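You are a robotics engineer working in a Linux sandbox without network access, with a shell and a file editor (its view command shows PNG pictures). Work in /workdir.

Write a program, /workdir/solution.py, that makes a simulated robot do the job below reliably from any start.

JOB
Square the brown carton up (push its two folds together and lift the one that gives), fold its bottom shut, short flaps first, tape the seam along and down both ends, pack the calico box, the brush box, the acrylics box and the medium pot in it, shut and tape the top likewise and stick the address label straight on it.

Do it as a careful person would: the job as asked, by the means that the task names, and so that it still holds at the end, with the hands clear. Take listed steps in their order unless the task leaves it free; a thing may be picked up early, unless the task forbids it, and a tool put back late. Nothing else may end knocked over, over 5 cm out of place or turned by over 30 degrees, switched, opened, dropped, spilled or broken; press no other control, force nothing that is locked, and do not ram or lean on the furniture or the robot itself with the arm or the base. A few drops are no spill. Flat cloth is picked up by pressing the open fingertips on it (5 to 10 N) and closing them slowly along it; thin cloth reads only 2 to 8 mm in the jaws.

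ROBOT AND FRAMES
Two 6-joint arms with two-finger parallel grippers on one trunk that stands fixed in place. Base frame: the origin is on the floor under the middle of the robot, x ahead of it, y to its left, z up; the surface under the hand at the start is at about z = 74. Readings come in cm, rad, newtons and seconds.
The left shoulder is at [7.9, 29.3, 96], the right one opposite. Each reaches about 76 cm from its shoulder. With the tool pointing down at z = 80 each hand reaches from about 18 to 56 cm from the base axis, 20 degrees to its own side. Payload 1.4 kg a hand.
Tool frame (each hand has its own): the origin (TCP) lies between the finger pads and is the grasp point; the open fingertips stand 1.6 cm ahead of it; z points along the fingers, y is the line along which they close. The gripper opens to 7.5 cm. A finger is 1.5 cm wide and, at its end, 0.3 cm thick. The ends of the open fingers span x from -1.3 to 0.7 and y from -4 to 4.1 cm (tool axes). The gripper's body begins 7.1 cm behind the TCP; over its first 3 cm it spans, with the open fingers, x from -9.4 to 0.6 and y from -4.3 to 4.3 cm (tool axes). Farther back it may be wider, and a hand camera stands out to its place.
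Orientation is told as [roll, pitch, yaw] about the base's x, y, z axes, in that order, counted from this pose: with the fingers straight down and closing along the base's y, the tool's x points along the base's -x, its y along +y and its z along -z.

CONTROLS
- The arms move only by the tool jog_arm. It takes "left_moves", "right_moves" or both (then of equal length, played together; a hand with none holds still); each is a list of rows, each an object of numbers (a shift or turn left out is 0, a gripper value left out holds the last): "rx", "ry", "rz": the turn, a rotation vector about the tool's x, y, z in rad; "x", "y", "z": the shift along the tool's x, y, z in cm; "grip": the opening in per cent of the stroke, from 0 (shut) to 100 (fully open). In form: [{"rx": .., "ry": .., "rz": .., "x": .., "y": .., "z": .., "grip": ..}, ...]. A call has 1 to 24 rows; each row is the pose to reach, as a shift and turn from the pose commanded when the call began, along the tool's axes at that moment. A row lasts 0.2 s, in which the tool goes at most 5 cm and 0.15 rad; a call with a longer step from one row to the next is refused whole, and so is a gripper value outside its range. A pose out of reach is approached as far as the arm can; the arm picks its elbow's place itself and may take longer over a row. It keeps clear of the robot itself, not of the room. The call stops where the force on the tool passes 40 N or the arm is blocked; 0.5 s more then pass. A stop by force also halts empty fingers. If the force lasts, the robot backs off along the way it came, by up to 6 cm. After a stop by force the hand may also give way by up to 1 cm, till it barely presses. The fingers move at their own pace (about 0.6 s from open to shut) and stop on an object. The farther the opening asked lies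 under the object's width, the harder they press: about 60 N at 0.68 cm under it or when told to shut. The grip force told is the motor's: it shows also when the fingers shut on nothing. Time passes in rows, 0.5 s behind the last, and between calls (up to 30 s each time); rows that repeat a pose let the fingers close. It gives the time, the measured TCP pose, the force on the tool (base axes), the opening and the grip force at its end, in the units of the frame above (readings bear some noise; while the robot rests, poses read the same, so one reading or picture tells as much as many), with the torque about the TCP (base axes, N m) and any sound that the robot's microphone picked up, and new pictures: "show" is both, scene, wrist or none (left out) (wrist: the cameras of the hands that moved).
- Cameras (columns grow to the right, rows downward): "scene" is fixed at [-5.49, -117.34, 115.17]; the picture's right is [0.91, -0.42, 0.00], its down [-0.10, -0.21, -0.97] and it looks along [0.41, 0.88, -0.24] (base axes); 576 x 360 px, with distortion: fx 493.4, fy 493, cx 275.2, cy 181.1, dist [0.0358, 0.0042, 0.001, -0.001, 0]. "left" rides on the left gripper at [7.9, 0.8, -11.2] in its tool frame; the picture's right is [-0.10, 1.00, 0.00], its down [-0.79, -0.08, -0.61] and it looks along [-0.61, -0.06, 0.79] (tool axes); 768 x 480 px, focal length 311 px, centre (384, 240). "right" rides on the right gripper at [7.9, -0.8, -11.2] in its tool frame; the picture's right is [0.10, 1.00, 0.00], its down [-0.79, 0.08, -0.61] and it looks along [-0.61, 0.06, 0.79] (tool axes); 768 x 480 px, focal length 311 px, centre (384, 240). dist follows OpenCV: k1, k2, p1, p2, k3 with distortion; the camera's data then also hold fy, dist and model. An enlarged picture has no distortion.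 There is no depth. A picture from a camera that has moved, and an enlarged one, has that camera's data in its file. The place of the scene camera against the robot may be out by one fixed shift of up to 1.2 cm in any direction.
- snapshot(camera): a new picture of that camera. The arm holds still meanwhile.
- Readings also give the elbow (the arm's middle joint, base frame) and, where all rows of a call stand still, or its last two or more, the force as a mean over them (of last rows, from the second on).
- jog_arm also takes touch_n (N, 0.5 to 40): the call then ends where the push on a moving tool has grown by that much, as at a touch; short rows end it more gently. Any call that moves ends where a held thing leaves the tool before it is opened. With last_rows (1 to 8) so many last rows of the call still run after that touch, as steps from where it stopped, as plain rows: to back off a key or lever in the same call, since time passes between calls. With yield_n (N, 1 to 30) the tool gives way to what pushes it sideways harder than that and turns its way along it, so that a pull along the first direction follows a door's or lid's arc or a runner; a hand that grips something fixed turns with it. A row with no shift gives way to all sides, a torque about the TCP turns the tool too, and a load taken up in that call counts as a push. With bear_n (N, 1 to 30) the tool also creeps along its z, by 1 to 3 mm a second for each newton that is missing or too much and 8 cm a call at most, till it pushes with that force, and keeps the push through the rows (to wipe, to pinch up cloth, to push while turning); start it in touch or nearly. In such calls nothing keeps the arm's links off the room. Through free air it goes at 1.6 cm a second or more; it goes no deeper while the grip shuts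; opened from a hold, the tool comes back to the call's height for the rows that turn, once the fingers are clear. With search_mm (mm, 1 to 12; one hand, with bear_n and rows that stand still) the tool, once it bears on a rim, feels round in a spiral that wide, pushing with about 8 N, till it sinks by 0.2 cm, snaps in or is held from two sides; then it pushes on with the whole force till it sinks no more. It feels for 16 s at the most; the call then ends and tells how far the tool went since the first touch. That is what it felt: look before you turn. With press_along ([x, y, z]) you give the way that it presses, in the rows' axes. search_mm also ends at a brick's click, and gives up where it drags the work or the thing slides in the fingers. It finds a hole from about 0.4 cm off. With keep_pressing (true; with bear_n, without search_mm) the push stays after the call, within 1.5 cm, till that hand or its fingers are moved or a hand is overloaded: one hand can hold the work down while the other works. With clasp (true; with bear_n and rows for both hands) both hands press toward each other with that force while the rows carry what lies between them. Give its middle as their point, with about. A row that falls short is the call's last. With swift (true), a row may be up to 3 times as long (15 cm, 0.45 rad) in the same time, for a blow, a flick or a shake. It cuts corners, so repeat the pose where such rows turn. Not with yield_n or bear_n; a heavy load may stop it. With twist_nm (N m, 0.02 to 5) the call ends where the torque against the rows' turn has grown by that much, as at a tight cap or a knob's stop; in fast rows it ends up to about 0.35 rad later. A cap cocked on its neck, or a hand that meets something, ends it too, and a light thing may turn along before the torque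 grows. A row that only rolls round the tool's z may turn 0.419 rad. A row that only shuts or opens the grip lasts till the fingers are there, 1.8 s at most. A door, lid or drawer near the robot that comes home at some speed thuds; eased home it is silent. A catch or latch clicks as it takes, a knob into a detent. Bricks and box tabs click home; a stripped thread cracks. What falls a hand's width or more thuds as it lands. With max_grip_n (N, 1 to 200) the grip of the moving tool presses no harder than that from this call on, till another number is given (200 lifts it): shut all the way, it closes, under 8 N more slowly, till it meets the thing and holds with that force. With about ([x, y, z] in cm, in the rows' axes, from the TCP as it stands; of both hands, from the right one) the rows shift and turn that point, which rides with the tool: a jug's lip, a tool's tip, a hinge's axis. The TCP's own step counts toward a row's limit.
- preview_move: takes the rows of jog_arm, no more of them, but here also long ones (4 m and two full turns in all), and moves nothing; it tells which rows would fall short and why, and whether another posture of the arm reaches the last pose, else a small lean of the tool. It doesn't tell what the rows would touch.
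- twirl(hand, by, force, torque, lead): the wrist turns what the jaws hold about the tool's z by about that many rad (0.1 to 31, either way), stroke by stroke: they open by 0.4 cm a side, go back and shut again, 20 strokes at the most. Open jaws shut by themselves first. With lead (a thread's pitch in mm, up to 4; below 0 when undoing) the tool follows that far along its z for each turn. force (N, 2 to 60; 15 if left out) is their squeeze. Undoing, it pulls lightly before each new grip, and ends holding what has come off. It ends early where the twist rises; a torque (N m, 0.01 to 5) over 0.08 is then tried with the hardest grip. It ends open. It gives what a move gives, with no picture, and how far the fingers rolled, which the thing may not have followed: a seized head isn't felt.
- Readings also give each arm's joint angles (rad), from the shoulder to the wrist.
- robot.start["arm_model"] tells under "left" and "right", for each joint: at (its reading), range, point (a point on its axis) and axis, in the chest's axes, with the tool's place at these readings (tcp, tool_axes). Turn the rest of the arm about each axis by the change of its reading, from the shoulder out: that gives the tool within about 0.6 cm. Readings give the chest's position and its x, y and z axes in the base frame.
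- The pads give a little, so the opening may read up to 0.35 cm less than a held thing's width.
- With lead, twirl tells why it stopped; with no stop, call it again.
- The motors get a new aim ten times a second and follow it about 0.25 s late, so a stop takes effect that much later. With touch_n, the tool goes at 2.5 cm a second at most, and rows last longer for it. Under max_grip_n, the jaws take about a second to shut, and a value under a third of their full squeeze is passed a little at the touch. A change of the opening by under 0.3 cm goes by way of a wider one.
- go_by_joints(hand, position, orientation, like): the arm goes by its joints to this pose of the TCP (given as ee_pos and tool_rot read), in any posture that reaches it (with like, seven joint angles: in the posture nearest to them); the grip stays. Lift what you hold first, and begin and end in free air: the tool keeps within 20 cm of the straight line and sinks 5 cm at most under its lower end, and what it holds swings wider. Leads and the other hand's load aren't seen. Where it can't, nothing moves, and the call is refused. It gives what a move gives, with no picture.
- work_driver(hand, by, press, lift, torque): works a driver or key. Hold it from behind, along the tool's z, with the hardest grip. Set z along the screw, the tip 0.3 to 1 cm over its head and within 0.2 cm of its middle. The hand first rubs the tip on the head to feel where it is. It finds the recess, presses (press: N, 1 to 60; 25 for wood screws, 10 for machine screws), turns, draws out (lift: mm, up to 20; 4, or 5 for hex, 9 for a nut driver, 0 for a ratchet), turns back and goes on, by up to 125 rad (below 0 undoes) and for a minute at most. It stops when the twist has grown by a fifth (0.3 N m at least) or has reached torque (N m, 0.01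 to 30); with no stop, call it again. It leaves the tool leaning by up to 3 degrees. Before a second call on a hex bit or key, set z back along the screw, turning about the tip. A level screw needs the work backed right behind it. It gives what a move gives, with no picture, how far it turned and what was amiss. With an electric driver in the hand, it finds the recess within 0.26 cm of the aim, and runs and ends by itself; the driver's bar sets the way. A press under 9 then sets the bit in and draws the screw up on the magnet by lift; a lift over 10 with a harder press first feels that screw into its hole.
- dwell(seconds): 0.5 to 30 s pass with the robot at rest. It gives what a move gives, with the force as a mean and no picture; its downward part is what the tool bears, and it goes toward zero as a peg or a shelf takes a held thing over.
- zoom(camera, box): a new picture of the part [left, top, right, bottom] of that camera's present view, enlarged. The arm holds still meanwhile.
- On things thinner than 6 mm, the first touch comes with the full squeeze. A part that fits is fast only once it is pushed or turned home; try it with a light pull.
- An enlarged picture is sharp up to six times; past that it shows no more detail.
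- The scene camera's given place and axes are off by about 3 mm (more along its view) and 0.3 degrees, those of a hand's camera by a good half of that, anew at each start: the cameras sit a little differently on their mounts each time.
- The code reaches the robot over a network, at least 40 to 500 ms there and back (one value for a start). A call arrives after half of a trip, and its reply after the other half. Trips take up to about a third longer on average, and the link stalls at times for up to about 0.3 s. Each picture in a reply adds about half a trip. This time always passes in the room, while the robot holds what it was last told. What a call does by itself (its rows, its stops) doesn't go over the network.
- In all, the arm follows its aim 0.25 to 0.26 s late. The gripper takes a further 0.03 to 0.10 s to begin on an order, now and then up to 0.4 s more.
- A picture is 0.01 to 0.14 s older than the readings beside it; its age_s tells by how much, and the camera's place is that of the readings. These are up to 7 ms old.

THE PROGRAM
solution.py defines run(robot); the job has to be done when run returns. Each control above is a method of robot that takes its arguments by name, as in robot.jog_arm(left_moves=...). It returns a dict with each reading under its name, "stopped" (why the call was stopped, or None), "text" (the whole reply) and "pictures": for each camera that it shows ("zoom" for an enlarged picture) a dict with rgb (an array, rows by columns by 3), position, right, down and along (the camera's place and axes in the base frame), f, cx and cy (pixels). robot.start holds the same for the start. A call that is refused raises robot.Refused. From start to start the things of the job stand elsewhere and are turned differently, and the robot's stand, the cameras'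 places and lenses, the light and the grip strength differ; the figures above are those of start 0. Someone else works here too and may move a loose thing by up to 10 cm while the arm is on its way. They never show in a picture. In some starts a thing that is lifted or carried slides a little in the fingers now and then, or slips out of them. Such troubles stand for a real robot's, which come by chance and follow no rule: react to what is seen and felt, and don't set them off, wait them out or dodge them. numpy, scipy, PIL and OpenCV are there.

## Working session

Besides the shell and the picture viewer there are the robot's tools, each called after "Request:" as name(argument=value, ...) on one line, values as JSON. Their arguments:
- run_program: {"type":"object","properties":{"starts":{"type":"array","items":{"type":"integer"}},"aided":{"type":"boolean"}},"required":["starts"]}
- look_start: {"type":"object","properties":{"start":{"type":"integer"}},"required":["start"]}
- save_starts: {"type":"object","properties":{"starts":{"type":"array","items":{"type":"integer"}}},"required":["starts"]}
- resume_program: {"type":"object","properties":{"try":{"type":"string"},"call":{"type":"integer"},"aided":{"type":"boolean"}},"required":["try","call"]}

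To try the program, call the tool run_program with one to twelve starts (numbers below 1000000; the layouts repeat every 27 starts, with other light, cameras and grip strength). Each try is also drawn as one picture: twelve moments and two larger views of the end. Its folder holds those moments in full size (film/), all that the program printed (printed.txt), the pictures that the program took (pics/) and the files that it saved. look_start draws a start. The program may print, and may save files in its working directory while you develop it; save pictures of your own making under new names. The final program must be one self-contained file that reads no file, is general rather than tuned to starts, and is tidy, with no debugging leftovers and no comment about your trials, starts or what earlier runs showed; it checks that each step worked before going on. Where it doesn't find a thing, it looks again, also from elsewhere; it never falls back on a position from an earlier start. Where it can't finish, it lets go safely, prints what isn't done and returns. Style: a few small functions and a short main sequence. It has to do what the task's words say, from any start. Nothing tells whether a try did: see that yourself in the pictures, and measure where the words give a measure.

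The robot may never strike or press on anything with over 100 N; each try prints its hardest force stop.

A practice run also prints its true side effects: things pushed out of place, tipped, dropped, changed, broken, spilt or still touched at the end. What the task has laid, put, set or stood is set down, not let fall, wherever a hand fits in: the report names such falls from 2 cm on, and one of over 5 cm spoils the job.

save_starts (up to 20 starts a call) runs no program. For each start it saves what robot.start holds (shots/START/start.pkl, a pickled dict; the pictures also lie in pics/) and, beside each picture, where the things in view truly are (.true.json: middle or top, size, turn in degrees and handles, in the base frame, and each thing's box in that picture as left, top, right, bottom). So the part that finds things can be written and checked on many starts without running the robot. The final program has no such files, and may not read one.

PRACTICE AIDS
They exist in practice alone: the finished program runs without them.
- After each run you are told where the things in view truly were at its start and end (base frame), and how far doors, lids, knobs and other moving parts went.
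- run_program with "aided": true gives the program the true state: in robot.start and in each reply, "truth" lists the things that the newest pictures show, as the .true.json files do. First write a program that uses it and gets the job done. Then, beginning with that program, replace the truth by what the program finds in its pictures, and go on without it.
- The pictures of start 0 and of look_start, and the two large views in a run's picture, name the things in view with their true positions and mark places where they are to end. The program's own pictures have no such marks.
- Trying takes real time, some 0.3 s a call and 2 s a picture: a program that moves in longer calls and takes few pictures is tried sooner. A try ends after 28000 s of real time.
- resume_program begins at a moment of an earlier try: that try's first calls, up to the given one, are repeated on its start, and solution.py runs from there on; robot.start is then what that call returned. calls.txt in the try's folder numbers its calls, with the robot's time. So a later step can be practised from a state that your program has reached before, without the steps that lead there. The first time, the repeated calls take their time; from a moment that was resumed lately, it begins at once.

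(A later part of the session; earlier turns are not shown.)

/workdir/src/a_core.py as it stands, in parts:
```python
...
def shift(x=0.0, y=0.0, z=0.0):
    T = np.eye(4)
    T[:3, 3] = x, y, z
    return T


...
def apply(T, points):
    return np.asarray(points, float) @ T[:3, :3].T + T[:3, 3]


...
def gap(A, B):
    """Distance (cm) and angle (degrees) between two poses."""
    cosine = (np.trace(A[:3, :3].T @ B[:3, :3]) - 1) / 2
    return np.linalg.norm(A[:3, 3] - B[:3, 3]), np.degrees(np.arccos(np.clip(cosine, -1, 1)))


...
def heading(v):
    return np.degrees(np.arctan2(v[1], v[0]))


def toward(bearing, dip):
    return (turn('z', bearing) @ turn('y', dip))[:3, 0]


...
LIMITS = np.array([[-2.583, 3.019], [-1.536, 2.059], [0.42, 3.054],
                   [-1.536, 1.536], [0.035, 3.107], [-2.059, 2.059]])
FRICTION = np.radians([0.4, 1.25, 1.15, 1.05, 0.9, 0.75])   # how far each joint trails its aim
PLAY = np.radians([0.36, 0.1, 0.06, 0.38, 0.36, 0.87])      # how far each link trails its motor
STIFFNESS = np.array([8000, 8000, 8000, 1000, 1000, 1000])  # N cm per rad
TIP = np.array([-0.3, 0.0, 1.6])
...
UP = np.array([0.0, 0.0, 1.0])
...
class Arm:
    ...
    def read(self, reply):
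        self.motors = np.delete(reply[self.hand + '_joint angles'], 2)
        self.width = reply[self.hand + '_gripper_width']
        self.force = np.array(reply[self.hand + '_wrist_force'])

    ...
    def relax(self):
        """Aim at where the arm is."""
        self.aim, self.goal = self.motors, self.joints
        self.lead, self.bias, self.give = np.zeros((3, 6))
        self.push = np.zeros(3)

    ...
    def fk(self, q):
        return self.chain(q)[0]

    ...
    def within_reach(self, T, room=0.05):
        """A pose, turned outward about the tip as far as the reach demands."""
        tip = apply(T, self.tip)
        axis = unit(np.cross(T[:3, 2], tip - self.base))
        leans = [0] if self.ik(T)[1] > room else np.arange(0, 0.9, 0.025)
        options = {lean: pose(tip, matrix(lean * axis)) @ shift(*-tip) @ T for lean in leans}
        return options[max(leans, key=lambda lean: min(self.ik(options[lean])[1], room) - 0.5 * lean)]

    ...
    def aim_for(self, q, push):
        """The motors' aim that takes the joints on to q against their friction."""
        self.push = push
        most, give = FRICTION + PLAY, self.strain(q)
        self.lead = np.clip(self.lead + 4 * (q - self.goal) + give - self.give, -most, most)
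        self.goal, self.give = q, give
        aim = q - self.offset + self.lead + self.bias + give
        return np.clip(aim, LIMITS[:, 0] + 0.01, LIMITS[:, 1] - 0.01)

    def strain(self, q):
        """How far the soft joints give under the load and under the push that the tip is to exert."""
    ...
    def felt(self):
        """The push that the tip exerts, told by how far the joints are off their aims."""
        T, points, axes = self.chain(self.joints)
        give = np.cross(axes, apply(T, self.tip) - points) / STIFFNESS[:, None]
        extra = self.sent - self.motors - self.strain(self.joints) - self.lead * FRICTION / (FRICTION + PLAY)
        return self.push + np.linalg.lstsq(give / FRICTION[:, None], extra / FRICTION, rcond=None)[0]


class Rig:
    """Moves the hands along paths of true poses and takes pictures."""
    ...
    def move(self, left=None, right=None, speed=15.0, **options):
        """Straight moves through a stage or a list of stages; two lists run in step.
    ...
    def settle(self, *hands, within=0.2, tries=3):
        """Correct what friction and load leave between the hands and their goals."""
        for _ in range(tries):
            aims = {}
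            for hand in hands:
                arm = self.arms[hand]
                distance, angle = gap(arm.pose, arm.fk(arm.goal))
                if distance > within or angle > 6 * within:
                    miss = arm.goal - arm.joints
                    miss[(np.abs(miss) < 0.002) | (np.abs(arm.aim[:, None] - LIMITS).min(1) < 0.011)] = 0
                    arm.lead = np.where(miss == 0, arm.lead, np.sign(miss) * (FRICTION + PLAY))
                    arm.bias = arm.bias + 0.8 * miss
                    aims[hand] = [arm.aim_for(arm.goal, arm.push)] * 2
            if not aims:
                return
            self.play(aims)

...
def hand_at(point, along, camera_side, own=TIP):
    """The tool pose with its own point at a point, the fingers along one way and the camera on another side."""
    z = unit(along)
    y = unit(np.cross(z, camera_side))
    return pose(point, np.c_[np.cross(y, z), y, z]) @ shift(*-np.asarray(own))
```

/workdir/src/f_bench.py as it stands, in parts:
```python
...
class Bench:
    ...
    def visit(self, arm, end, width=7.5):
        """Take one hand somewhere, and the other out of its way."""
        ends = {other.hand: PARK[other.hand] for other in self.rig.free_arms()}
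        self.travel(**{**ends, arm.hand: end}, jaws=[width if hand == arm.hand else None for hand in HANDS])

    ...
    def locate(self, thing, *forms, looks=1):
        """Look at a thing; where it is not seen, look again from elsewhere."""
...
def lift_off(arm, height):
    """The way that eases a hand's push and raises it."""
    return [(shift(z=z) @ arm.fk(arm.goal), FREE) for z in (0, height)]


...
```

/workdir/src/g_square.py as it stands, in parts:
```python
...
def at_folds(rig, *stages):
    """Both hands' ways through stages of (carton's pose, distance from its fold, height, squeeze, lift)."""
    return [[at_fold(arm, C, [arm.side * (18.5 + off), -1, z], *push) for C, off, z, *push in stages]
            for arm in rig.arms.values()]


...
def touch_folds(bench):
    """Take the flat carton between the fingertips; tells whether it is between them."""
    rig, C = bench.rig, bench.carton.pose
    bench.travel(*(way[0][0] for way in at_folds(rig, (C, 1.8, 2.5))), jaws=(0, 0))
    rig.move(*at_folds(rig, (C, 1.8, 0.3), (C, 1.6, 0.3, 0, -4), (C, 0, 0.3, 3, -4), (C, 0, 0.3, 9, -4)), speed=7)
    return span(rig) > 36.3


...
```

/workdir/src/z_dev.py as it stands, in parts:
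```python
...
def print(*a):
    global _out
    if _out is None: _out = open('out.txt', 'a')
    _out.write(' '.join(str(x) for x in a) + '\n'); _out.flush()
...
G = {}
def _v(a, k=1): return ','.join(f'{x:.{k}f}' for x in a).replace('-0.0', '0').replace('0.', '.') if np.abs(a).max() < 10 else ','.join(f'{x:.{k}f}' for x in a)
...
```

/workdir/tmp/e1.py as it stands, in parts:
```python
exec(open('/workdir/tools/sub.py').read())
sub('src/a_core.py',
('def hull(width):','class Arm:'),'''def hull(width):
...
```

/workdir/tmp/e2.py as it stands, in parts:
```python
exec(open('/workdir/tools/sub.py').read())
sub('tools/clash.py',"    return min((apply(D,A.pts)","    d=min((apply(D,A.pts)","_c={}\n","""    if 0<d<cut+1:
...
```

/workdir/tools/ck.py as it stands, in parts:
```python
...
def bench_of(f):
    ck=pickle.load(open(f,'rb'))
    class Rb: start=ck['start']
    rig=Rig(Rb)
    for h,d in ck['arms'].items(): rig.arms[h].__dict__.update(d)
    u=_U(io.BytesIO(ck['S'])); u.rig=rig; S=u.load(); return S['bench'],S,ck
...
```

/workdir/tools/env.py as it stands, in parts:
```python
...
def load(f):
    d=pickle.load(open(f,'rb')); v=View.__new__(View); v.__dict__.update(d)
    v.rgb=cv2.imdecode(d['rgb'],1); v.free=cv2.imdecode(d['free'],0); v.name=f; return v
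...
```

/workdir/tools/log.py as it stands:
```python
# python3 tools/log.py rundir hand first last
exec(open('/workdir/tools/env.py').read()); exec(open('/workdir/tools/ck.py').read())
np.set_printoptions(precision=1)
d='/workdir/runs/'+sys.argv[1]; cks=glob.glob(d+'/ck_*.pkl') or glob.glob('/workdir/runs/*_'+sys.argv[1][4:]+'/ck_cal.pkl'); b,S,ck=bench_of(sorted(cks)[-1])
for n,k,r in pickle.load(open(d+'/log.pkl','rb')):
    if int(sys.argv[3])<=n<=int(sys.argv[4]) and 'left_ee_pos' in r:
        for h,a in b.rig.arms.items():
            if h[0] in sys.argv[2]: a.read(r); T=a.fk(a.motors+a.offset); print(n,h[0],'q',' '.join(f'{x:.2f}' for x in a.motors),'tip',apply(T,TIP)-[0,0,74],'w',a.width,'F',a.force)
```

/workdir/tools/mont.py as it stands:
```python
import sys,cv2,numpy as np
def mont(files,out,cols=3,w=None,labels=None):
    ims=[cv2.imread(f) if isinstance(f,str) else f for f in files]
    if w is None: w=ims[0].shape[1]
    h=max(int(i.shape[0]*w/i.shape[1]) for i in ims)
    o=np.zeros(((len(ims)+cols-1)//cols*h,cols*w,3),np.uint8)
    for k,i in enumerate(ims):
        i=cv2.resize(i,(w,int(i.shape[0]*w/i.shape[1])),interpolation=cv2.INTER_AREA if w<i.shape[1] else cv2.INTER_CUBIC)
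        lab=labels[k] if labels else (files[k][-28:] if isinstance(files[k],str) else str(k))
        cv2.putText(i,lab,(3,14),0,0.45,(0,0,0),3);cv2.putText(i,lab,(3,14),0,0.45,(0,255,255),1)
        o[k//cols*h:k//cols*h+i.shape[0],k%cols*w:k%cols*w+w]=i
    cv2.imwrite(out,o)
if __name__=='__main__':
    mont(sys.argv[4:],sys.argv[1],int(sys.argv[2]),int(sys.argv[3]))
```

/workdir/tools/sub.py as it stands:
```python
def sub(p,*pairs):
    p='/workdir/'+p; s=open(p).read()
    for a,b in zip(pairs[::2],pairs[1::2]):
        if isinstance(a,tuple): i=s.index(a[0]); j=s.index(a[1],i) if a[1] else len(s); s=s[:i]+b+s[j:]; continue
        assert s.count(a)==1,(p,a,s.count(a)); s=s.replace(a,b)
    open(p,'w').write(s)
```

```bash
cd /workdir && cat tools/ck.py tools/env.py tools/clash.py | cut -c1-260; cat > tmp/t4.py <<'E'
exec(open('/workdir/tools/env.py').read()); exec(open('/workdir/tools/ck.py').read())
b,S,ck=bench_of('/workdir/runs/076_start10/ck_room.pkl'); print(b.mat,b.stand,[(t.name,t.values[:3]) for t in b.things])
E
python3 tmp/t4.py; sed -n 54,57p runs/076_start10/calls.txt | cut -c1-400; ls runs/076_start10
```

```text
import io
class _U(pickle.Unpickler):
    def persistent_load(s,k): return s.rig if k=='rig' else globals()[k]
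def bench_of(f):
    ck=pickle.load(open(f,'rb'))
    class Rb: start=ck['start']
    rig=Rig(Rb)
    for h,d in ck['arms'].items(): rig.arms[h].__dict__.update(d)
    u=_U(io.BytesIO(ck['S'])); u.rig=rig; S=u.load(); return S['bench'],S,ck
def draw_map(b,k=4,extra=()):
    im=cv2.resize(np.dstack([b.bare*60+30]*3).astype(np.uint8),None,fx=k,fy=k,interpolation=0); px=lambda p:((np.array(p)[...,:2]-b.CORNER[:2]+.5)*k).round().astype(np.int32)
    for th in list(b.things)+list(extra):
        for s in th.bulk(): cv2.polylines(im,[cv2.convexHull(px(apply(th.pose,s)))],True,(0,255,255) if th in b.things else (0,0,255),1)
    for a in b.rig.arms.values(): cv2.circle(im,tuple(px(a.base).tolist()),48*k,(255,100,0),1)
    for x in range(0,100,10):
        for y in range(-90,60,10): cv2.circle(im,tuple(px([x,y]).tolist()),1+(x%50==0 and y%50==0)*2,(255,255,255),-1)
    return im.transpose(1,0,2)[::-1,::-1][5*k:85*k,10*k:145*k]
import glob,os,pickle,sys,json
os.environ['OPENBLAS_NUM_THREADS']='1'
for f in sorted(glob.glob('/workdir/src/[a-y]_*.py')): exec(compile(open(f).read(),f,'exec'))
np.set_printoptions(precision=2,suppress=True,linewidth=220)
sys.path.insert(0,'/workdir/tools')
from mont import mont
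def load(f):
    d=pickle.load(open(f,'rb')); v=View.__new__(View); v.__dict__.update(d)
    v.rgb=cv2.imdecode(d['rgb'],1); v.free=cv2.imdecode(d['free'],0); v.name=f; return v
def start(s): return pickle.load(open(f'/workdir/shots/{s}/start.pkl','rb'))
def truth0(s):
    T={}
    for c in ['scene','left','right']:
        for t in json.load(open(f'/workdir/shots/{s}/pics/000_{c}.true.json'))['things']: T[t['name'].replace('brown carton ','')]=t
    return T
def draw_box(im,v,T,size,col=(0,255,0),k=1):
    P=np.array([[a,b,c] for a in(-1,1) for b in(-1,1) for c in(-1,1)])*np.array(size)/2; uv=((v.project(apply(T,P))+.5)*k-.5)
    for i in range(8):
        for b in(1,2,4):
            if not i&b: cv2.line(im,tuple((uv[i]*16).astype(int).tolist()),tuple((uv[i|b]*16).astype(int).tolist()),col,1,cv2.LINE_AA,4)
def draw_line(im,v,P,col=(0,255,0),closed=False,k=1):
    cv2.polylines(im,[(((v.project(P)+.5)*k-.5)*16).astype(np.int32)],closed,col,1,cv2.LINE_AA,4)

def survey_views(d):
    V=[load(f) for f in sorted(glob.glob(d+'/v/*_sv*.pkl'))]
    for v in V: v.grey=np.median(V[HANDS.index(v.hand)].rgb[380:450,250:500],axis=(0,1))
    return V,pickle.load(open(d+'/ck_cal.pkl','rb'))['truth']
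from scipy.spatial import ConvexHull
class Cvx:
    def __init__(s,P,step=1.2):
        P=np.array(P,float); h=ConvexHull(P); s.eq=np.unique(h.equations.round(4),axis=0); pts=[P[h.vertices]]
        E={}
        for f,e in zip(h.simplices,h.equations):
            for a,b in((0,1),(1,2),(0,2)): E.setdefault(tuple(sorted((f[a],f[b]))),[]).append(e)
        for (a,b),e in E.items():
            if len(e)==2 and abs(e[0][:3]@e[1][:3])>0.999: continue
            n=int(np.linalg.norm(P[a]-P[b])/step); pts.append(np.linspace(P[a],P[b],n+2)[1:-1])
        s.pts=np.concatenate(pts); s.c=P.mean(0); s.r=np.linalg.norm(P-s.c,axis=1).max(); s.P=P
def cdist(A,TA,B,TB,cut=4):
    D=inv(TB)@TA
    d=np.linalg.norm(apply(D,A.c)-B.c)-A.r-B.r
    if d>cut: return d
    d=min((apply(D,A.pts)@B.eq[:,:3].T+B.eq[:,3]).max(1).min(),(apply(inv(D),B.pts)@A.eq[:,:3].T+A.eq[:,3]).max(1).min())
    if 0<d<cut+1:
        a,b=apply(D,A.P)-B.c,B.P-B.c; M=np.r_[np.c_[a.T,-b.T],[np.r_[np.ones(len(a)),np.zeros(len(b))]*1e3],[np.r_[np.zeros(len(a)),np.ones(len(b))]*1e3]]
        d=nnls(M,np.array([0,0,0,1e3,1e3]),maxiter=500)[1]
    return d
from scipy.optimize import nnls
_c={}
LINKS=dict(upper=(1,corners((-3.2,-4,-3),(3.2,4,29.5))),fore=(2,corners((-8.6,-2.8,2),(-3.4,2.8,22))),elbow=(2,corners((-8.6,-4,-3),(3,4,6))),j4=(3,cyl(1,(0,0,0),3.1,-3.6,3.6)),j5=(3,cyl(0,(0,0,7.4),3.1,-9,-3)),br=(3,corners((-7,-3.5,-1),(0,3.5,5))))
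LINKS={k:(i,Cvx(p)) for k,(i,p) in LINKS.items()}
GUNP={k:Cvx(p) for k,p in dict(ghandle=corners((-15.35,-2.8,1),(-3.4,-.6,4.8)),groll=cyl(2,(3.7,1,0),5.3,0,5.8),groller=cyl(2,(14.15,-5.05,0),1.2,0.2,5.3),gplate=np.array([[x,y,z] for x,y in((-3.8,2.8),(-3.8,-2.4),(14,-5.4),(12.5,-2.3)) for z in(0,.3)])).items
def arm_bodies(arm,q,w,held=None):
    f=[shift(*arm.drift)@a for a in frames_of(arm.hand,q)]; key=(arm.hand,round(w,1))
    if key not in _c: _c[key]={k:Cvx(p) for k,p in tool_parts(arm.hand,w).items()}
    B={k:(c,f[i]) for k,(i,c) in LINKS.items()}; B.update({k:(c,f[6]) for k,c in _c[key].items()})
    if held is not None: B.update({k:(c,f[6]@held) for k,c in GUNP.items()})
    return B
TRUNK={'trunk':(Cvx(cyl(2,(0,0,0),6,60,135)),np.eye(4)),'beam':(Cvx(corners((-4,-36,80),(11,36,90))),np.eye(4))}
def nearest(A,B,skip=()):
    return min(((cdist(*a,*b),ka,kb) for ka,a in A.items() if ka not in skip for kb,b in B.items()),default=(99,'',''))
def lowest(A,skip=()): return min((apply(T,c.P)[:,2].min()-74,k,'table') for k,(c,T) in A.items() if k not in skip)
_W={}
def carton_bodies(K,up=(0,0),down=(0,0)):
    # K: centre of the walls, x along the length, z toward 'up' flaps; (short,long) angles
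    B={}
    for n,a,half,wid in(('far',0,11.35,7.5),('lft',90,7.85,11),('near',180,11.35,7.5),('rgt',270,7.85,11)):
        if wid not in _W: _W[wid]=Cvx(corners((-.35,-wid,-4.8),(0,wid,4.8))),Cvx(corners((-.35,-wid+.3,0),(0,wid-.3,7.3)))
        T=K@turn('z',a)@shift(half); B['w'+n]=(_W[wid][0],T)
        B['u'+n]=(_W[wid][1],T@shift(z=4.8)@turn('y',-up[wid>8])); B['d'+n]=(_W[wid][1],T@turn('x',180)@shift(z=4.8)@turn('y',-down[wid>8]))
    return B
def truth_bodies(T):
    return {k:(Cvx(corners(-np.array(t['size'])/2-1e-2,np.array(t['size'])/2)),shift(*t['centre'])@turn('z',t['yaw'])) for k,t in T.items() if k in('calico box','brush box','acrylics box','medium pot','label feeder','address label')}
[ 44.5 -23.5 -78. ] [ 45.7 -15.  -42. ] [('carton', array([ 50.71, -29.69, -78.79])), ('tape gun', array([ 69.87, -60.53,  34.28])), ('address label', array([59.92,  4.47, 20.22])), ('calico box', array([ 42.12,  11.09, -29.13])), ('brush box', array([ 39.39,  22.99, -18.26])), ('acrylics box', array([33.08,  7.29,  5.07])), ('medium pot', array([53.04, 13.25, -0.25]))]
54 127.8 s jog_arm
55 130.8 s jog_arm
56 134.5 s jog_arm
57 135.0 s zoom
calls.txt
ck_cal.pkl
ck_room.pkl
film
film.png
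log.pkl
out.txt
pics
printed.txt
solution.py
v
```

```bash
cd /workdir && python3 - <<'E'
exec(open('tools/sub.py').read())
sub('src/a_core.py',
"""FRICTION = np.radians([0.4, 1.25, 1.15, 1.05, 0.9, 0.75])   # how far each joint trails its aim
PLAY = np.radians([0.36, 0.1, 0.06, 0.38, 0.36, 0.87])      # how far each link trails its motor
""","""FRICTION = np.radians([0.35, 1.1, 0.96, 0.83, 0.72, 0.62])  # how far each motor trails its aim
PLAY = np.radians([0.36, 0.1, 0.06, 0.38, 0.36, 0.87])      # how far each link can trail its motor
LEAD = FRICTION + PLAY * np.tanh(FRICTION / 0.01)
""",
"""        most, give = FRICTION + PLAY, self.strain(q)
        self.lead = np.clip(self.lead + 4 * (q - self.goal) + give - self.give, -most, most)
""","""        give = self.strain(q)
        self.lead = np.clip(self.lead + 4 * (q - self.goal) + give - self.give, -LEAD, LEAD)
""",
"self.lead * FRICTION / (FRICTION + PLAY)","self.lead * FRICTION / LEAD",
("                    miss[(np.abs(miss) < 0.002)","                    aims[hand] = [arm.aim_for"),
"""                    least = np.where(miss * arm.lead > 0, 0.002, 0.004)
                    miss[(np.abs(miss) < least) | (np.abs(arm.aim[:, None] - LIMITS).min(1) < 0.011)] = 0
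                    arm.lead = np.where(miss * arm.lead < 0.8 * np.abs(miss) * LEAD, 0.8 * np.sign(miss) * LEAD, arm.lead)
                    arm.bias = arm.bias + 0.8 * miss
""")
E
cat > exp/blk.py <<'E'
def experiment(rig,S):
    b=S['bench']; f=Rig.send
    def send(r,rows,hands,**k):
        t=G['rec'].t; o=f(r,rows,hands,**k)
        if G.get('loud'): print('  ',len(rows),'rows',round(G['rec'].t-t-.2*len(rows),1),*[(np.array(gap(a.fk(rows[-1][h][0]),a.fk(a.motors))),round(np.linalg.norm(a.force))) for h,a in r.arms.items()])
        return o
    Rig.send=send
    b.locate(b.carton); C=b.carton.pose; touch_folds(b); G['loud']=1
    def go(tag,*st,**k):
        print(tag)
        try: rig.move(*at_folds(rig,*st),**{'speed':8,**k})
        except Unfinished:
            G['loud']=0
            for a in rig.arms.values(): a.relax()
            rig.move(*at_folds(rig,(st[-1][0],0,.4,9,-2)),speed=7); G['loud']=1
    D=lambda s:shift(-.72*s,.69*s)@C
    go('still',(C,0,.3,9,-4),hold=8)
    go('up13',(C,0,.4,13,0))
    go('down8',(C,0,.5,8,0),hold=4)
    go('slide4',(D(4),0,.5,8))
    go('slide4 hold0',(D(8),0,.5,8),hold=0)
    go('back8',(C,0,.5,8))
    go('slide8 hold0',(D(8.5),0,.5,8),hold=0)
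    go('back8 hold4',(C,0,.5,8),hold=4)
    go('slide8 hold4',(D(8.5),0,.5,8),hold=4)
    go('back8 11',(D(8.5),0,.5,11),(C,0,.5,11))
    go('slide8 11',(C,0,.5,11),(D(8.5),0,.5,11))
    go('back8 5',(D(8.5),0,.5,5),(C,0,.5,5))
    go('slide8 5',(C,0,.5,5),(D(8.5),0,.5,5))
E
./mk exp/blk.py runs/076_start10/ck_room.pkl nodry
```

```text
07:44:06
```

Request:
resume_program(try="076_start10", call=51, aided=true)

```text
start 10: the program ran to its end; ended at 166 s after 18 calls; force stops 0; side effects: kit carton is still touched; kit carton back is still touched; picture: runs/078_start10/film.png
truly, at the start (base frame, cm): brown carton middle [49.7, -22.2, 74.2], turned -78.0 degrees; calico box middle [43.6, -5.1, 75.8], turned 3.0 degrees; brown carton inside top [45.6, -23.0, 81.8], turned -78.0 degrees; brush box middle [44.4, 0.4, 75.0], turned 13.0 degrees; acrylics box middle [33.1, 7.5, 75.7], turned 5.0 degrees; medium pot middle [53.3, 13.7, 75.9], turned 61.0 degrees; address label middle [60.4, 4.8, 81.5], turned -70.0 degrees; brown carton left bottom flap middle [41.0, -20.4, 74.8], turned to 0.0 degrees (shut 90.0, open 0.0); brown carton front bottom flap middle [41.3, -23.9, 74.2], turned to 0.0 degrees (shut 90.0, open 0.0); brown carton left wall middle [49.0, -18.7, 74.8], turned to 2.0 degrees (shut 90.0, open 0.0); brown carton back bottom flap middle [44.3, -38.6, 75.1], turned to 0.0 degrees (shut 90.0, open 0.0); brown carton right bottom flap middle [45.4, -42.0, 74.4], turned to -0.0 degrees (shut 90.0, open 0.0); brown carton left top flap middle [57.1, -17.1, 74.8], turned to 0.0 degrees (shut 90.0, open 0.0); brown carton back wall middle [52.7, -36.9, 75.1], turned to 178.0 degrees (shut 90.0, open 0.0); brown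 carton front top flap middle [58.2, -20.4, 74.2], turned to 0.0 degrees (shut 90.0, open 0.0); label feeder middle [64.0, 6.1, 77.7], turned -70.0 degrees
truly, at the end (base frame, cm): brown carton middle [43.9, -16.4, 74.2], turned -80.0 degrees; calico box middle [41.8, 11.6, 75.8], turned -27.0 degrees; brown carton inside top [39.7, -17.1, 81.9], turned -80.0 degrees; brush box middle [38.5, 22.8, 75.5], turned -18.0 degrees; acrylics box middle [30.9, 16.1, 75.7], turned 56.0 degrees; medium pot middle [53.3, 13.7, 75.9], turned 61.0 degrees; address label middle [60.4, 4.8, 81.5], turned -70.0 degrees; brown carton right wall middle [47.0, -34.7, 74.4], turned to 2.0 degrees (shut 90.0, open 0.0); brown carton left wall middle [43.3, -13.0, 74.8], turned to 2.0 degrees (shut 90.0, open 0.0); brown carton left bottom flap middle [35.1, -14.4, 74.8], turned to 0.0 degrees (shut 90.0, open 0.0); brown carton right bottom flap middle [38.9, -36.0, 74.4], turned to 0.1 degrees (shut 90.0, open 0.0); brown carton back wall middle [46.4, -31.2, 75.1], turned to 178.0 degrees (shut 90.0, open 0.0); brown carton right top flap middle [55.1, -33.2, 74.4], turned to 0.3 degrees (shut 90.0, open 0.0); brown carton left top flap middle [51.4, -11.6, 74.8], turned to 0.0 degrees (shut 90.0, open 0.0); brown carton back bottom flap middle [37.9, -32.7, 75.1], turned to 0.0 degrees (shut 90.0, open 0.0); brown carton front bottom flap middle [35.4, -17.9, 74.2], turned to 0.1 degrees (shut 90.0, open 0.0)
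truly, parts that move: brown carton left bottom flap turns from 90 (shut) to 0 (open) degrees: 0 at the start, 0 to 0 on the way, 0 at the end; brown carton front bottom flap turns from 90 (shut) to 0 (open) degrees: 0 at the start, 0 to 0.1 on the way, 0.1 at the end; brown carton left wall turns from 90 (shut) to 0 (open) degrees: 2 at the start, 2 to 2 on the way, 2 at the end; brown carton back bottom flap turns from 90 (shut) to 0 (open) degrees: 0 at the start, 0 to 0 on the way, 0 at the end; brown carton right bottom flap turns from 90 (shut) to 0 (open) degrees: -0 at the start, -0 to 0.1 on the way, 0.1 at the end; brown carton left top flap turns from 90 (shut) to 0 (open) degrees: 0 at the start, 0 to 0 on the way, 0 at the end; brown carton back wall turns from 90 (shut) to 0 (open) degrees: 178 at the start, 178 to 178 on the way, 178 at the end; brown carton front top flap turns from 90 (shut) to 0 (open) degrees: 0 at the start, 0 to 0 on the way, 0 at the end
```

```bash
cd /workdir && ./show 4 420 '*mishap*' | cut -c1-150
```

```text
07:46:14
## runs/078_start10
[53] find carton  s0.94 50.9,-29.6,-78.2,1.6  err -.3,-.1,.1,-.4 
still
   9 rows 1.0 (array([ 5.6, 11.7]), 12) (array([ 8.5, 16.4]), 12)
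up13
   [57] !! stopped in row 4 (left hand): the arm was blocked (hand on something outside); the commanded pose is now the measured one
   4 rows 1.5 (array([13.1, 24.1]), 2) (array([10.2, 19.5]), 2)
down8
   6 rows 1.0 (array([ 6.7, 12.8]), 11) (array([ 5.5, 10.4]), 11)
slide4
   [60] !! stopped in row 4 (left hand): the arm was blocked (hand on something outside); the commanded pose is now the measured one
   4 rows 1.4 (array([ 7. , 13.2]), 3) (array([5.3, 9.4]), 2)
slide4 hold0
   [62] !! stopped in row 3 (left hand): the arm was blocked (hand on something outside); the commanded pose is now the measured one
   3 rows 1.6 (array([ 7.5, 14.1]), 2) (array([5.1, 9.1]), 1)
back8
   6 rows 1.1 (array([ 6. , 11.6]), 11) (array([ 5.1, 10.9]), 7)
slide8 hold0
   [65] !! stopped in row 6 (left hand): the arm was blocked (hand on something outside); the commanded pose is now the measured one
   6 rows 1.5 (array([ 7.3, 14.7]), 2) (array([5., 9.]), 1)
back8 hold4
   10 rows 0.9 (array([ 6. , 11.7]), 12) (array([ 5.1, 10.2]), 6)
slide8 hold4
   [68] !! stopped in row 10 (left hand): the arm was blocked (hand on something outside); the commanded pose is now the measured one
   10 rows 1.5 (array([ 7.3, 14.4]), 2) (array([5.2, 9.4]), 2)
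   [69] !! stopped in row 6 (left hand): the arm was blocked (hand on something outside); the commanded pose is now the measured one
EXC Unfinished('stopped in row 6 (left hand): the arm was blocked (hand on something outside); the commanded pose is now the measured one') experiment
end 69 calls 166 s real 34 cpu 2
```

```bash
cd /workdir && for r in 061 062 063; do echo "## $r"; grep -A22 "^def push_folds" runs/${r}_start0/solution.py | grep -E "follow|stop.app|push.app" | cut -c1-170; grep "n = int(np.max(sizes" runs/${r}_start0/solution.py; done; sed -n 68,73p runs/076_start10/calls.txt; python3 tools/log.py 076_start10 lr 69 72;  python3 tools/log.py 062_start0 lr 44 47; python3 tools/log.py 078_start10 lr 55 59; python3 - <<'E'
import pickle
for n,k,r in pickle.load(open('/workdir/runs/078_start10/log.pkl','rb')):
    if n==57: print({a:b for a,b in r.items() if a!='truth' and not a.startswith(('right','chest'))})
E
```

```text
## 061
    def follow(*steps, brisk=False):
            stop.append(at_fold(rig.left, B, [-11, -1, 0.3], 0.6 * force, -12, max(angle - 45, 0) / 120))
            push.append(at_fold(rig.right, B, fold - 0.55 * UP, squeeze, -down))
    follow((2, 9), (2, 19)); say('19N','l','r')
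    follow((8, 27), brisk=True); say('8','l','r')
    follow((20, 23), brisk=True); say('20','l','r')
    follow((30, 18), (45, 12)); say('45','l','r'); print(span(rig))
    follow((60, 8), (75, 6), (85, 5), (95, 5)); say('95','l','r'); shot('95',apply(B,[4,0,6]),28)
    follow((80, 4), (60, 3), (40, 0)); say('back','l','r')
            n = int(np.max(sizes / [0.2 * speed, min(7.0, 0.8 * speed), ramp])) + 1
## 062
    def follow(*steps):
            stop.append(at_fold(rig.left, B, [-11, -1, 0.3], 0.6 * force, -12, max(angle - 45, 0) / 120))
            push.append(at_fold(rig.right, B, fold - 0.55 * UP, squeeze, -down))
    follow((2, 9), (2, 19)); say('19N','l','r')
    follow((2, 22), (8, 27)); say('8','l','r')
    follow((20, 23)); say('20','l','r')
    follow((30, 18), (45, 12)); say('45','l','r'); print(span(rig)); raise Unfinished('test')
    follow((60, 8), (75, 6), (85, 5), (95, 5)); say('95','l','r'); shot('95',apply(B,[4,0,6]),28)
    follow((80, 4), (60, 3), (40, 0)); say('back','l','r')
            n = int(np.max(sizes / [0.2 * speed, min(7.0, 0.8 * speed), 2.1])) + 1
## 063
    def follow(*steps):
            stop.append(at_fold(rig.left, B, [-11, -1, 0.3], 0.6 * force, -12, max(angle - 45, 0) / 120))
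            push.append(at_fold(rig.right, B, fold - 0.55 * UP, squeeze, -down))
        follow((2, 9), (2, 18))
        follow((6, peak), (20, peak - 5), (30, 16), (45, 11)); say('45','l','r')
            follow((60, 8), (75, 6), (90, 5), (75, 4), (60, 3), (40, 0))
            follow((20, 8), (2, 6), (2, 0))
            n = int(np.max(sizes / [0.2 * speed, min(7.0, 0.8 * speed), 2.1])) + 1
68 176.9 s jog_arm
69 179.9 s jog_arm
70 183.2 s jog_arm
71 186.9 s jog_arm
72 191.9 s jog_arm
73 194.7 s jog_arm
69 l q 0.78 0.80 1.64 0.30 1.64 1.01 tip [39.5 -5.4  0.5] w 0.0 F [-2.8 11.1  5.2]
69 r q -0.27 0.73 1.76 0.44 1.51 -0.36 tip [ 45.3 -41.6  -0.1] w 0.0 F [  2.6 -11.3   2. ]
70 l q 0.78 0.80 1.64 0.30 1.64 1.01 tip [39.4 -5.4  0.4] w 0.0 F [-2.5 13.5 14.8]
70 r q -0.27 0.73 1.77 0.44 1.50 -0.36 tip [ 45.2 -41.3  -0.1] w 0.0 F [  3.5 -19.7  -0.6]
71 l q 0.77 0.80 1.64 0.31 1.61 1.01 tip [39.3 -5.1  0.2] w 0.0 F [-2.   3.9 14.6]
71 r q -0.16 0.47 1.69 0.77 1.51 -0.26 tip [ 44.7 -36.4  11.2] w 0.0 F [ 1.6 -8.2  6.4]
72 l q 0.77 0.80 1.64 0.31 1.62 0.97 tip [39.2 -5.   0.2] w 0.0 F [-0.7  1.4 11.9]
72 r q -0.21 0.51 1.71 0.70 1.51 -0.30 tip [ 45.1 -38.8   9.1] w 0.0 F [0.1 0.5 0.9]
44 l q 0.69 0.94 1.38 0.45 1.57 0.88 tip [43.9 -5.7  0.2] w 0.0 F [-3.7 12.6 13.7]
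44 r q -0.18 0.88 1.48 0.56 1.60 -0.47 tip [ 50.7 -41.    0.2] w 0.0 F [  5.2 -20.4   1.4]
45 l q 0.69 0.94 1.38 0.46 1.57 0.88 tip [44.  -5.5  0.3] w 0.0 F [0.1 2.7 1.9]
45 r q -0.19 0.84 1.47 0.61 1.61 -0.47 tip [ 50.5 -41.4   2. ] w 0.0 F [ 0.4 -4.1 -0.4]
46 l q 0.69 0.94 1.38 0.46 1.57 0.85 tip [43.9 -5.4  0.2] w 0.0 F [0.3 3.2 4.4]
46 r q -0.16 0.76 1.43 0.72 1.60 -0.46 tip [ 50.9 -40.    6.5] w 0.0 F [ 0.7 -3.6  0.9]
47 l q 0.69 0.94 1.38 0.46 1.57 0.88 tip [43.9 -5.3  0.1] w 0.0 F [-1.3  3.8 15.2]
47 r q -0.08 0.65 1.40 0.87 1.60 -0.38 tip [ 50.2 -35.6  11.8] w 0.0 F [ 1.5 -8.4  7. ]
55 l q 0.79 1.14 0.98 0.61 1.64 1.06 tip [ 45.7 -12.5   0.6] w 0.0 F [-4.8 11.4  3.3]
55 r q -0.35 1.08 1.08 0.76 1.48 -0.48 tip [ 53.7 -48.1  -0.1] w 0.0 F [  5.  -11.1   3.3]
56 l q 0.79 1.14 0.98 0.61 1.64 1.06 tip [ 45.7 -12.5   0.7] w 0.0 F [-4.5 11.   3.4]
56 r q -0.35 1.08 1.08 0.76 1.48 -0.48 tip [ 53.7 -48.1  -0.1] w 0.0 F [  3.8 -10.8   2.5]
57 l q 0.78 1.14 0.97 0.62 1.64 1.06 tip [ 45.8 -12.1   0.7] w 0.0 F [-0.1  2.  -0.5]
57 r q -0.35 1.07 1.08 0.76 1.48 -0.48 tip [ 53.8 -48.4   0.3] w 0.0 F [ 0.5 -2.  -0.7]
58 l q 0.78 1.14 0.97 0.61 1.64 1.03 tip [ 46.1 -12.    0.6] w 0.0 F [-4.4 10.8  1.6]
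58 r q -0.35 1.07 1.10 0.77 1.48 -0.48 tip [ 53.2 -47.8  -0.1] w 0.0 F [  3.8 -12.    3.1]
59 l q 0.77 1.14 0.96 0.61 1.64 1.03 tip [ 46.5 -11.9   0.9] w 0.0 F [-3.6 10.   0.3]
59 r q -0.35 1.07 1.10 0.77 1.48 -0.48 tip [ 53.3 -47.9  -0. ] w 0.0 F [  3.7 -10.2  -1.4]
{'stopped': 'stopped in row 4 (left hand): the arm was blocked (hand on something outside); the commanded pose is now the measured one', 'time': 136.1, 'left_ee_pos': [45.1, -12.65, 76.65], 'left_tool_rot': [-0.335, -0.253, 0.335], 'left_wrist_force': [-0.1, 2.0, -0.5], 'left_moment': [0.0, 0.01, -0.03], 'left_gripper_width': 0.0, 'left_grip_force': 19.4, 'left_joint angles': [0.782, 1.136, 0.0, 0.97, 0.623, 1.641, 1.059], 'left_elbow': [24.41, 11.69, 107.09], "left joints allow a turn about the tool's z of": [3.142, -0.873], 'stops so far': 1, 'stopped in row 4 (left hand)': 'the arm was blocked (hand on something outside); the commanded pose is now the measured one'}
```

```bash
cd /workdir && cat > exp/blk.py <<'E'
def experiment(rig,S):
    b=S['bench']; f=Rig.send; L=[]
    def send(r,rows,hands,**k):
        m={h:a.motors for h,a in r.arms.items()}; o=f(r,rows,hands,**k)
        if not o: m={h:a.motors for h,a in r.arms.items()}
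        L.append(' | '.join(f"{h[0]} e{_v(a.fk(rows[-1][h][0])[:3,3]-a.fk(m[h])[:3,3])} {_v(gap(a.fk(rows[-1][h][0]),a.fk(m[h])))} F{_v(a.force,0)} q{_v(np.degrees(rows[-1][h][0]-m[h]),0)}" for h,a in r.arms.items() if h in hands))
        return o
    Rig.send=send
    def ramp(tag,fn):
        for F in np.arange(4,28,1.5):
            try: fn(F)
            except Unfinished as e:
                print(tag,F,str(e)[15:50]); print('    ok ',L[-2]); print('    bad',L[-1])
                for a in rig.arms.values(): a.relax()
                return
        print(tag,'never',L[-1]); fn(0)
    b.locate(b.carton); C=b.carton.pose; touch_folds(b)
    for lift in (0,-4,-10): ramp(f'side{lift}',lambda F:rig.move(*at_folds(rig,(C,0,.3,F,lift))))
    rig.move(*at_folds(rig,(C,0,.3),(C,2,6)))
    for arm in (rig.left,rig.right):
        for dip in (85,55,35):
            T=hand_at(np.r_[apply(C,[arm.side*6,0,0])[:2],74.7],toward(heading(C[:3,3]-arm.base),dip),-UP); T=arm.within_reach(T,.5)
            b.visit(arm,shift(z=3)@T,0); rig.move(**{arm.hand:T},speed=6)
            ramp(f'{arm.hand} {dip}',lambda F:rig.move(**{arm.hand:(T,-F*UP)}))
            rig.move(**{arm.hand:lift_off(arm,4)})
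E
./mk exp/blk.py runs/076_start10/ck_room.pkl nodry
```

```text
07:46:46
```

Request:
resume_program(try="076_start10", call=51, aided=true)

```text
start 10: the program ran to its end; ended at 293 s after 99 calls; force stops 2, the hardest at 40 N; side effects: none; picture: runs/079_start10/film.png
truly, at the start (base frame, cm): brown carton middle [49.7, -22.2, 74.2], turned -78.0 degrees; calico box middle [43.6, -5.1, 75.8], turned 3.0 degrees; brown carton inside top [45.6, -23.0, 81.8], turned -78.0 degrees; brush box middle [44.4, 0.4, 75.0], turned 13.0 degrees; acrylics box middle [33.1, 7.5, 75.7], turned 5.0 degrees; medium pot middle [53.3, 13.7, 75.9], turned 61.0 degrees; address label middle [60.4, 4.8, 81.5], turned -70.0 degrees; brown carton left bottom flap middle [41.0, -20.4, 74.8], turned to 0.0 degrees (shut 90.0, open 0.0); brown carton front bottom flap middle [41.3, -23.9, 74.2], turned to 0.0 degrees (shut 90.0, open 0.0); brown carton left wall middle [49.0, -18.7, 74.8], turned to 2.0 degrees (shut 90.0, open 0.0); brown carton back bottom flap middle [44.3, -38.6, 75.1], turned to 0.0 degrees (shut 90.0, open 0.0); brown carton right bottom flap middle [45.4, -42.0, 74.4], turned to -0.0 degrees (shut 90.0, open 0.0); brown carton left top flap middle [57.1, -17.1, 74.8], turned to 0.0 degrees (shut 90.0, open 0.0); brown carton back wall middle [52.7, -36.9, 75.1], turned to 178.0 degrees (shut 90.0, open 0.0); brown carton front top flap middle [58.2, -20.4, 74.2], turned to 0.0 degrees (shut 90.0, open 0.0); label feeder middle [64.0, 6.1, 77.7], turned -70.0 degrees
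truly, at the end (base frame, cm): brown carton middle [45.9, -4.2, 74.2], turned -91.0 degrees; calico box middle [41.8, 12.3, 75.8], turned -24.0 degrees; brown carton inside top [41.7, -4.2, 81.8], turned -91.0 degrees; brush box middle [38.5, 22.8, 75.5], turned -18.0 degrees; acrylics box middle [30.8, 16.2, 75.7], turned 57.0 degrees; medium pot middle [53.3, 13.7, 75.9], turned 61.0 degrees; address label middle [60.4, 4.8, 81.5], turned -70.0 degrees; brown carton right wall middle [45.6, -22.7, 74.4], turned to 2.0 degrees (shut 90.0, open 0.0); brown carton right top flap middle [53.8, -22.9, 74.4], turned to 0.0 degrees (shut 90.0, open 0.0); brown carton back wall middle [45.7, -19.2, 75.1], turned to 178.0 degrees (shut 90.0, open 0.0); brown carton back top flap middle [54.3, -19.3, 75.1], turned to 0.0 degrees (shut 90.0, open 0.0); brown carton right bottom flap middle [37.4, -22.6, 74.4], turned to -0.0 degrees (shut 90.0, open 0.0); brown carton back bottom flap middle [37.0, -19.1, 75.1], turned to 0.5 degrees (shut 90.0, open 0.0); used round brush middle [24.1, 46.7, 84.1], turned -45.0 degrees; used flat brush middle [25.1, 47.0, 84.6], turned -45.0 degrees; used filbert brush middle [25.2, 48.2, 83.6], turned -45.0 degrees
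truly, parts that move: brown carton left bottom flap turns from 90 (shut) to 0 (open) degrees: 0 at the start, 0 to 0 on the way, 0 at the end; brown carton front bottom flap turns from 90 (shut) to 0 (open) degrees: 0 at the start, 0 to 0.1 on the way, 0.1 at the end; brown carton left wall turns from 90 (shut) to 0 (open) degrees: 2 at the start, 2 to 2 on the way, 2 at the end; brown carton back bottom flap turns from 90 (shut) to 0 (open) degrees: 0 at the start, 0 to 0.5 on the way, 0.5 at the end; brown carton right bottom flap turns from 90 (shut) to 0 (open) degrees: -0 at the start, -0.1 to -0 on the way, -0 at the end; brown carton left top flap turns from 90 (shut) to 0 (open) degrees: 0 at the start, 0 to 0 on the way, 0 at the end; brown carton back wall turns from 90 (shut) to 0 (open) degrees: 178 at the start, 178 to 178 on the way, 178 at the end; brown carton front top flap turns from 90 (shut) to 0 (open) degrees: 0 at the start, 0 to 0.2 on the way, 0.1 at the end
```

```bash
cd /workdir && ./show 4 420 '*mishap*' | grep -v '!!' | cut -c1-190
```

```text
07:49:14
## runs/079_start10
[53] find carton  s0.94 51.0,-29.7,-78.1,1.7  err -.3,-.2,.1,-.3 
side0 10.0 2 (left hand): the arm was blocked 
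    ok  l e.9,-6.6,5.2 8.5,15.8 F-2,10,0 q2,-2,-2,-11,-5,2 | r e-2.1,6.3,.0 6.6,12.3 F4,-10,-1 q3,-1,2,7,-8,3
    bad l e.8,-7.6,6.2 9.9,18.4 F1,2,1 q3,-2,-2,-13,-6,3 | r e-2.6,7.3,-.2 7.8,14.6 F1,-1,-1 q4,-0,2,8,-10,3
side-4 never l e.1,-.6,3.1 3.1,3.5 F-1,0,-1 q-0,-2,-1,-1,-1,1 | r e-2.7,2.0,-1.7 3.7,8.1 F2,-5,8 q1,3,1,3,-2,1
side-10 23.5 2 (right hand): the force on the to
    ok  l e.0,-.7,2.1 2.2,2.4 F0,0,-1 q0,-1,-1,-0,-1,1 | r e-5.8,7.2,-3.4 9.8,19.8 F3,-14,19 q4,6,4,6,-10,3
    bad l e-.1,-1.5,3.2 3.6,4.9 F-0,1,-0 q0,-2,-1,-2,-2,1 | r e-6.2,8.0,-3.1 10.6,21.8 F1,0,-0 q4,7,4,8,-11,3
left 85 7.0 2 (left hand): the arm was blocked 
    ok  l e-3.4,4.1,-8.9 10.3,14.3 F2,-2,10 q0,5,1,8,-0,-0
    bad l e-4.2,5.2,-10.5 12.5,17.5 F-1,1,6 q0,6,2,9,-0,-0
left 55 8.5 2 (left hand): the arm was blocked 
    ok  l e-3.7,5.6,-10.5 12.5,16.9 F2,-4,16 q-1,6,3,8,-0,0
    bad l e-4.5,6.6,-11.9 14.3,19.6 F-0,1,5 q-1,6,4,10,-0,0
left 35 7.0 2 (left hand): the arm was blocked 
    ok  l e-2.8,4.5,-9.0 10.4,13.7 F1,-4,14 q-1,5,2,6,-0,-1
    bad l e-3.7,5.6,-10.6 12.5,16.9 F1,1,6 q-1,6,3,8,-0,-1
right 85 never r e-5.0,1.0,-7.8 9.3,10.0 F-0,-1,27 q0,9,4,-3,-1,-1
right 55 22.0 2 (right hand): the arm was blocked
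    ok  r e-12.0,1.6,-6.7 13.8,25.0 F-1,-0,23 q-0,7,4,14,1,-0
    bad r e-12.8,1.7,-6.9 14.7,26.8 F-2,-0,6 q-0,8,4,15,1,-0
EXC Unfinished('stopped in row 4 (right hand): the force on the tool passed its limit at 40 N (the readings are from after the stop); the commanded pose is now the measured one') experiment:
end 150 calls 293 s real 121 cpu 2
```

```bash
cd /workdir && python3 tools/log.py 076_start10 l 39 50; python3 - <<'E'
import pickle
for n,k,r in pickle.load(open('/workdir/runs/076_start10/log.pkl','rb')):
    for t in r.get('truth',[]):
        if t['name']=='brush box' and n>20 and n<53: print(n,t['centre'],t['yaw'],t['tilt'],t['size'])
E
```

```text
39 l q 0.62 0.87 1.07 1.01 1.72 0.76 tip [45.6  1.8  9.3] w 7.46 F [-1.6  1.2  0.2]
41 l q 0.61 0.95 1.16 0.86 1.72 0.71 tip [46.1  2.7  3.9] w 4.55 F [ 0.1 -0.6  0.4]
42 l q 0.64 0.95 1.11 0.91 1.70 0.75 tip [45.   0.8  4.9] w 4.55 F [-2.1  1.9  0.1]
43 l q 0.60 0.96 1.12 0.89 1.72 0.72 tip [46.7  2.7  4.4] w 4.55 F [ 0.2 -0.7  1. ]
44 l q 0.59 1.03 1.13 0.79 1.72 0.70 tip [47.5  2.6  0.6] w 4.55 F [0.3 0.5 0.4]
45 l q 0.59 1.03 1.13 0.79 1.72 0.70 tip [47.6  2.6  0.6] w 2.9 F [-0.9  0.3  3.2]
46 l q 0.30 0.57 1.92 0.45 1.59 0.16 tip [41.4 19.   2.4] w 2.9 F [-0.9  0.   4.4]
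47 l q 0.30 0.58 1.92 0.43 1.59 0.15 tip [41.4 19.   1.9] w 2.87 F [-1.7  1.  13.8]
48 l q 0.30 0.63 1.93 0.38 1.59 0.15 tip [41.5 19.   0.1] w 4.93 F [-0.8 -0.4  8.6]
49 l q 0.29 0.50 1.86 0.54 1.59 0.14 tip [42.5 18.9  5.9] w 4.97 F [0.4 0.1 0.7]
50 l q 0.29 -0.03 1.89 1.12 1.59 0.12 tip [31.2 22.3 21.1] w 7.46 F [ 2.2 -1.4  0.6]
21 [44.4, 0.4, 75.0] 13.0 0 [16.5, 3.0, 2.0]
22 [44.4, 0.4, 75.0] 13.0 0 [16.5, 3.0, 2.0]
23 [44.4, 0.4, 75.0] 13.0 0 [16.5, 3.0, 2.0]
24 [44.4, 0.4, 75.0] 13.0 0 [16.5, 3.0, 2.0]
25 [44.4, 0.4, 75.0] 13.0 0 [16.5, 3.0, 2.0]
26 [44.4, 0.4, 75.0] 13.0 0 [16.5, 3.0, 2.0]
27 [44.4, 0.4, 75.0] 13.0 0 [16.5, 3.0, 2.0]
28 [44.4, 0.4, 75.0] 13.0 0 [16.5, 3.0, 2.0]
29 [44.4, 0.5, 75.0] 13.0 0 [16.5, 3.0, 2.0]
30 [44.4, 0.5, 75.0] 13.0 0 [16.5, 3.0, 2.0]
31 [44.2, 2.0, 75.0] 6.0 0 [16.5, 3.0, 2.0]
32 [44.2, 2.0, 75.0] 6.0 0 [16.5, 3.0, 2.0]
33 [44.2, 2.0, 75.0] 6.0 0 [16.5, 3.0, 2.0]
34 [44.2, 2.0, 75.0] 6.0 0 [16.5, 3.0, 2.0]
35 [44.2, 2.0, 75.0] 6.0 0 [16.5, 3.0, 2.0]
36 [44.2, 2.0, 75.0] 6.0 0 [16.5, 3.0, 2.0]
37 [44.2, 2.0, 75.0] 6.0 0 [16.5, 3.0, 2.0]
38 [44.2, 2.0, 75.0] 6.0 0 [16.5, 3.0, 2.0]
39 [44.2, 2.0, 75.0] 6.0 0 [16.5, 3.0, 2.0]
40 [44.2, 2.0, 75.0] 6.0 0 [16.5, 3.0, 2.0]
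41 [44.2, 2.0, 75.0] 6.0 0 [16.5, 3.0, 2.0]
42 [44.2, 2.0, 75.0] 6.0 0 [16.5, 3.0, 2.0]
43 [44.2, 2.0, 75.0] 6.0 0 [16.5, 3.0, 2.0]
44 [44.2, 2.0, 75.0] 6.0 0 [16.5, 3.0, 2.0]
45 [44.2, 2.4, 75.0] 7.0 0 [16.5, 3.0, 2.0]
46 [37.9, 19.7, 77.8] -10.0 16 [16.5, 3.0, 2.0]
47 [38.0, 19.7, 77.7] -10.0 19 [16.5, 3.0, 2.0]
48 [38.1, 20.7, 77.0] -16.0 30 [16.5, 3.0, 2.0]
49 [38.5, 22.8, 75.5] -18.0 90 [16.5, 3.0, 2.0]
50 [38.5, 22.8, 75.5] -18.0 90 [16.5, 3.0, 2.0]
51 [38.5, 22.8, 75.5] -18.0 90 [16.5, 3.0, 2.0]
52 [38.5, 22.8, 75.5] -18.0 90 [16.5, 3.0, 2.0]
```

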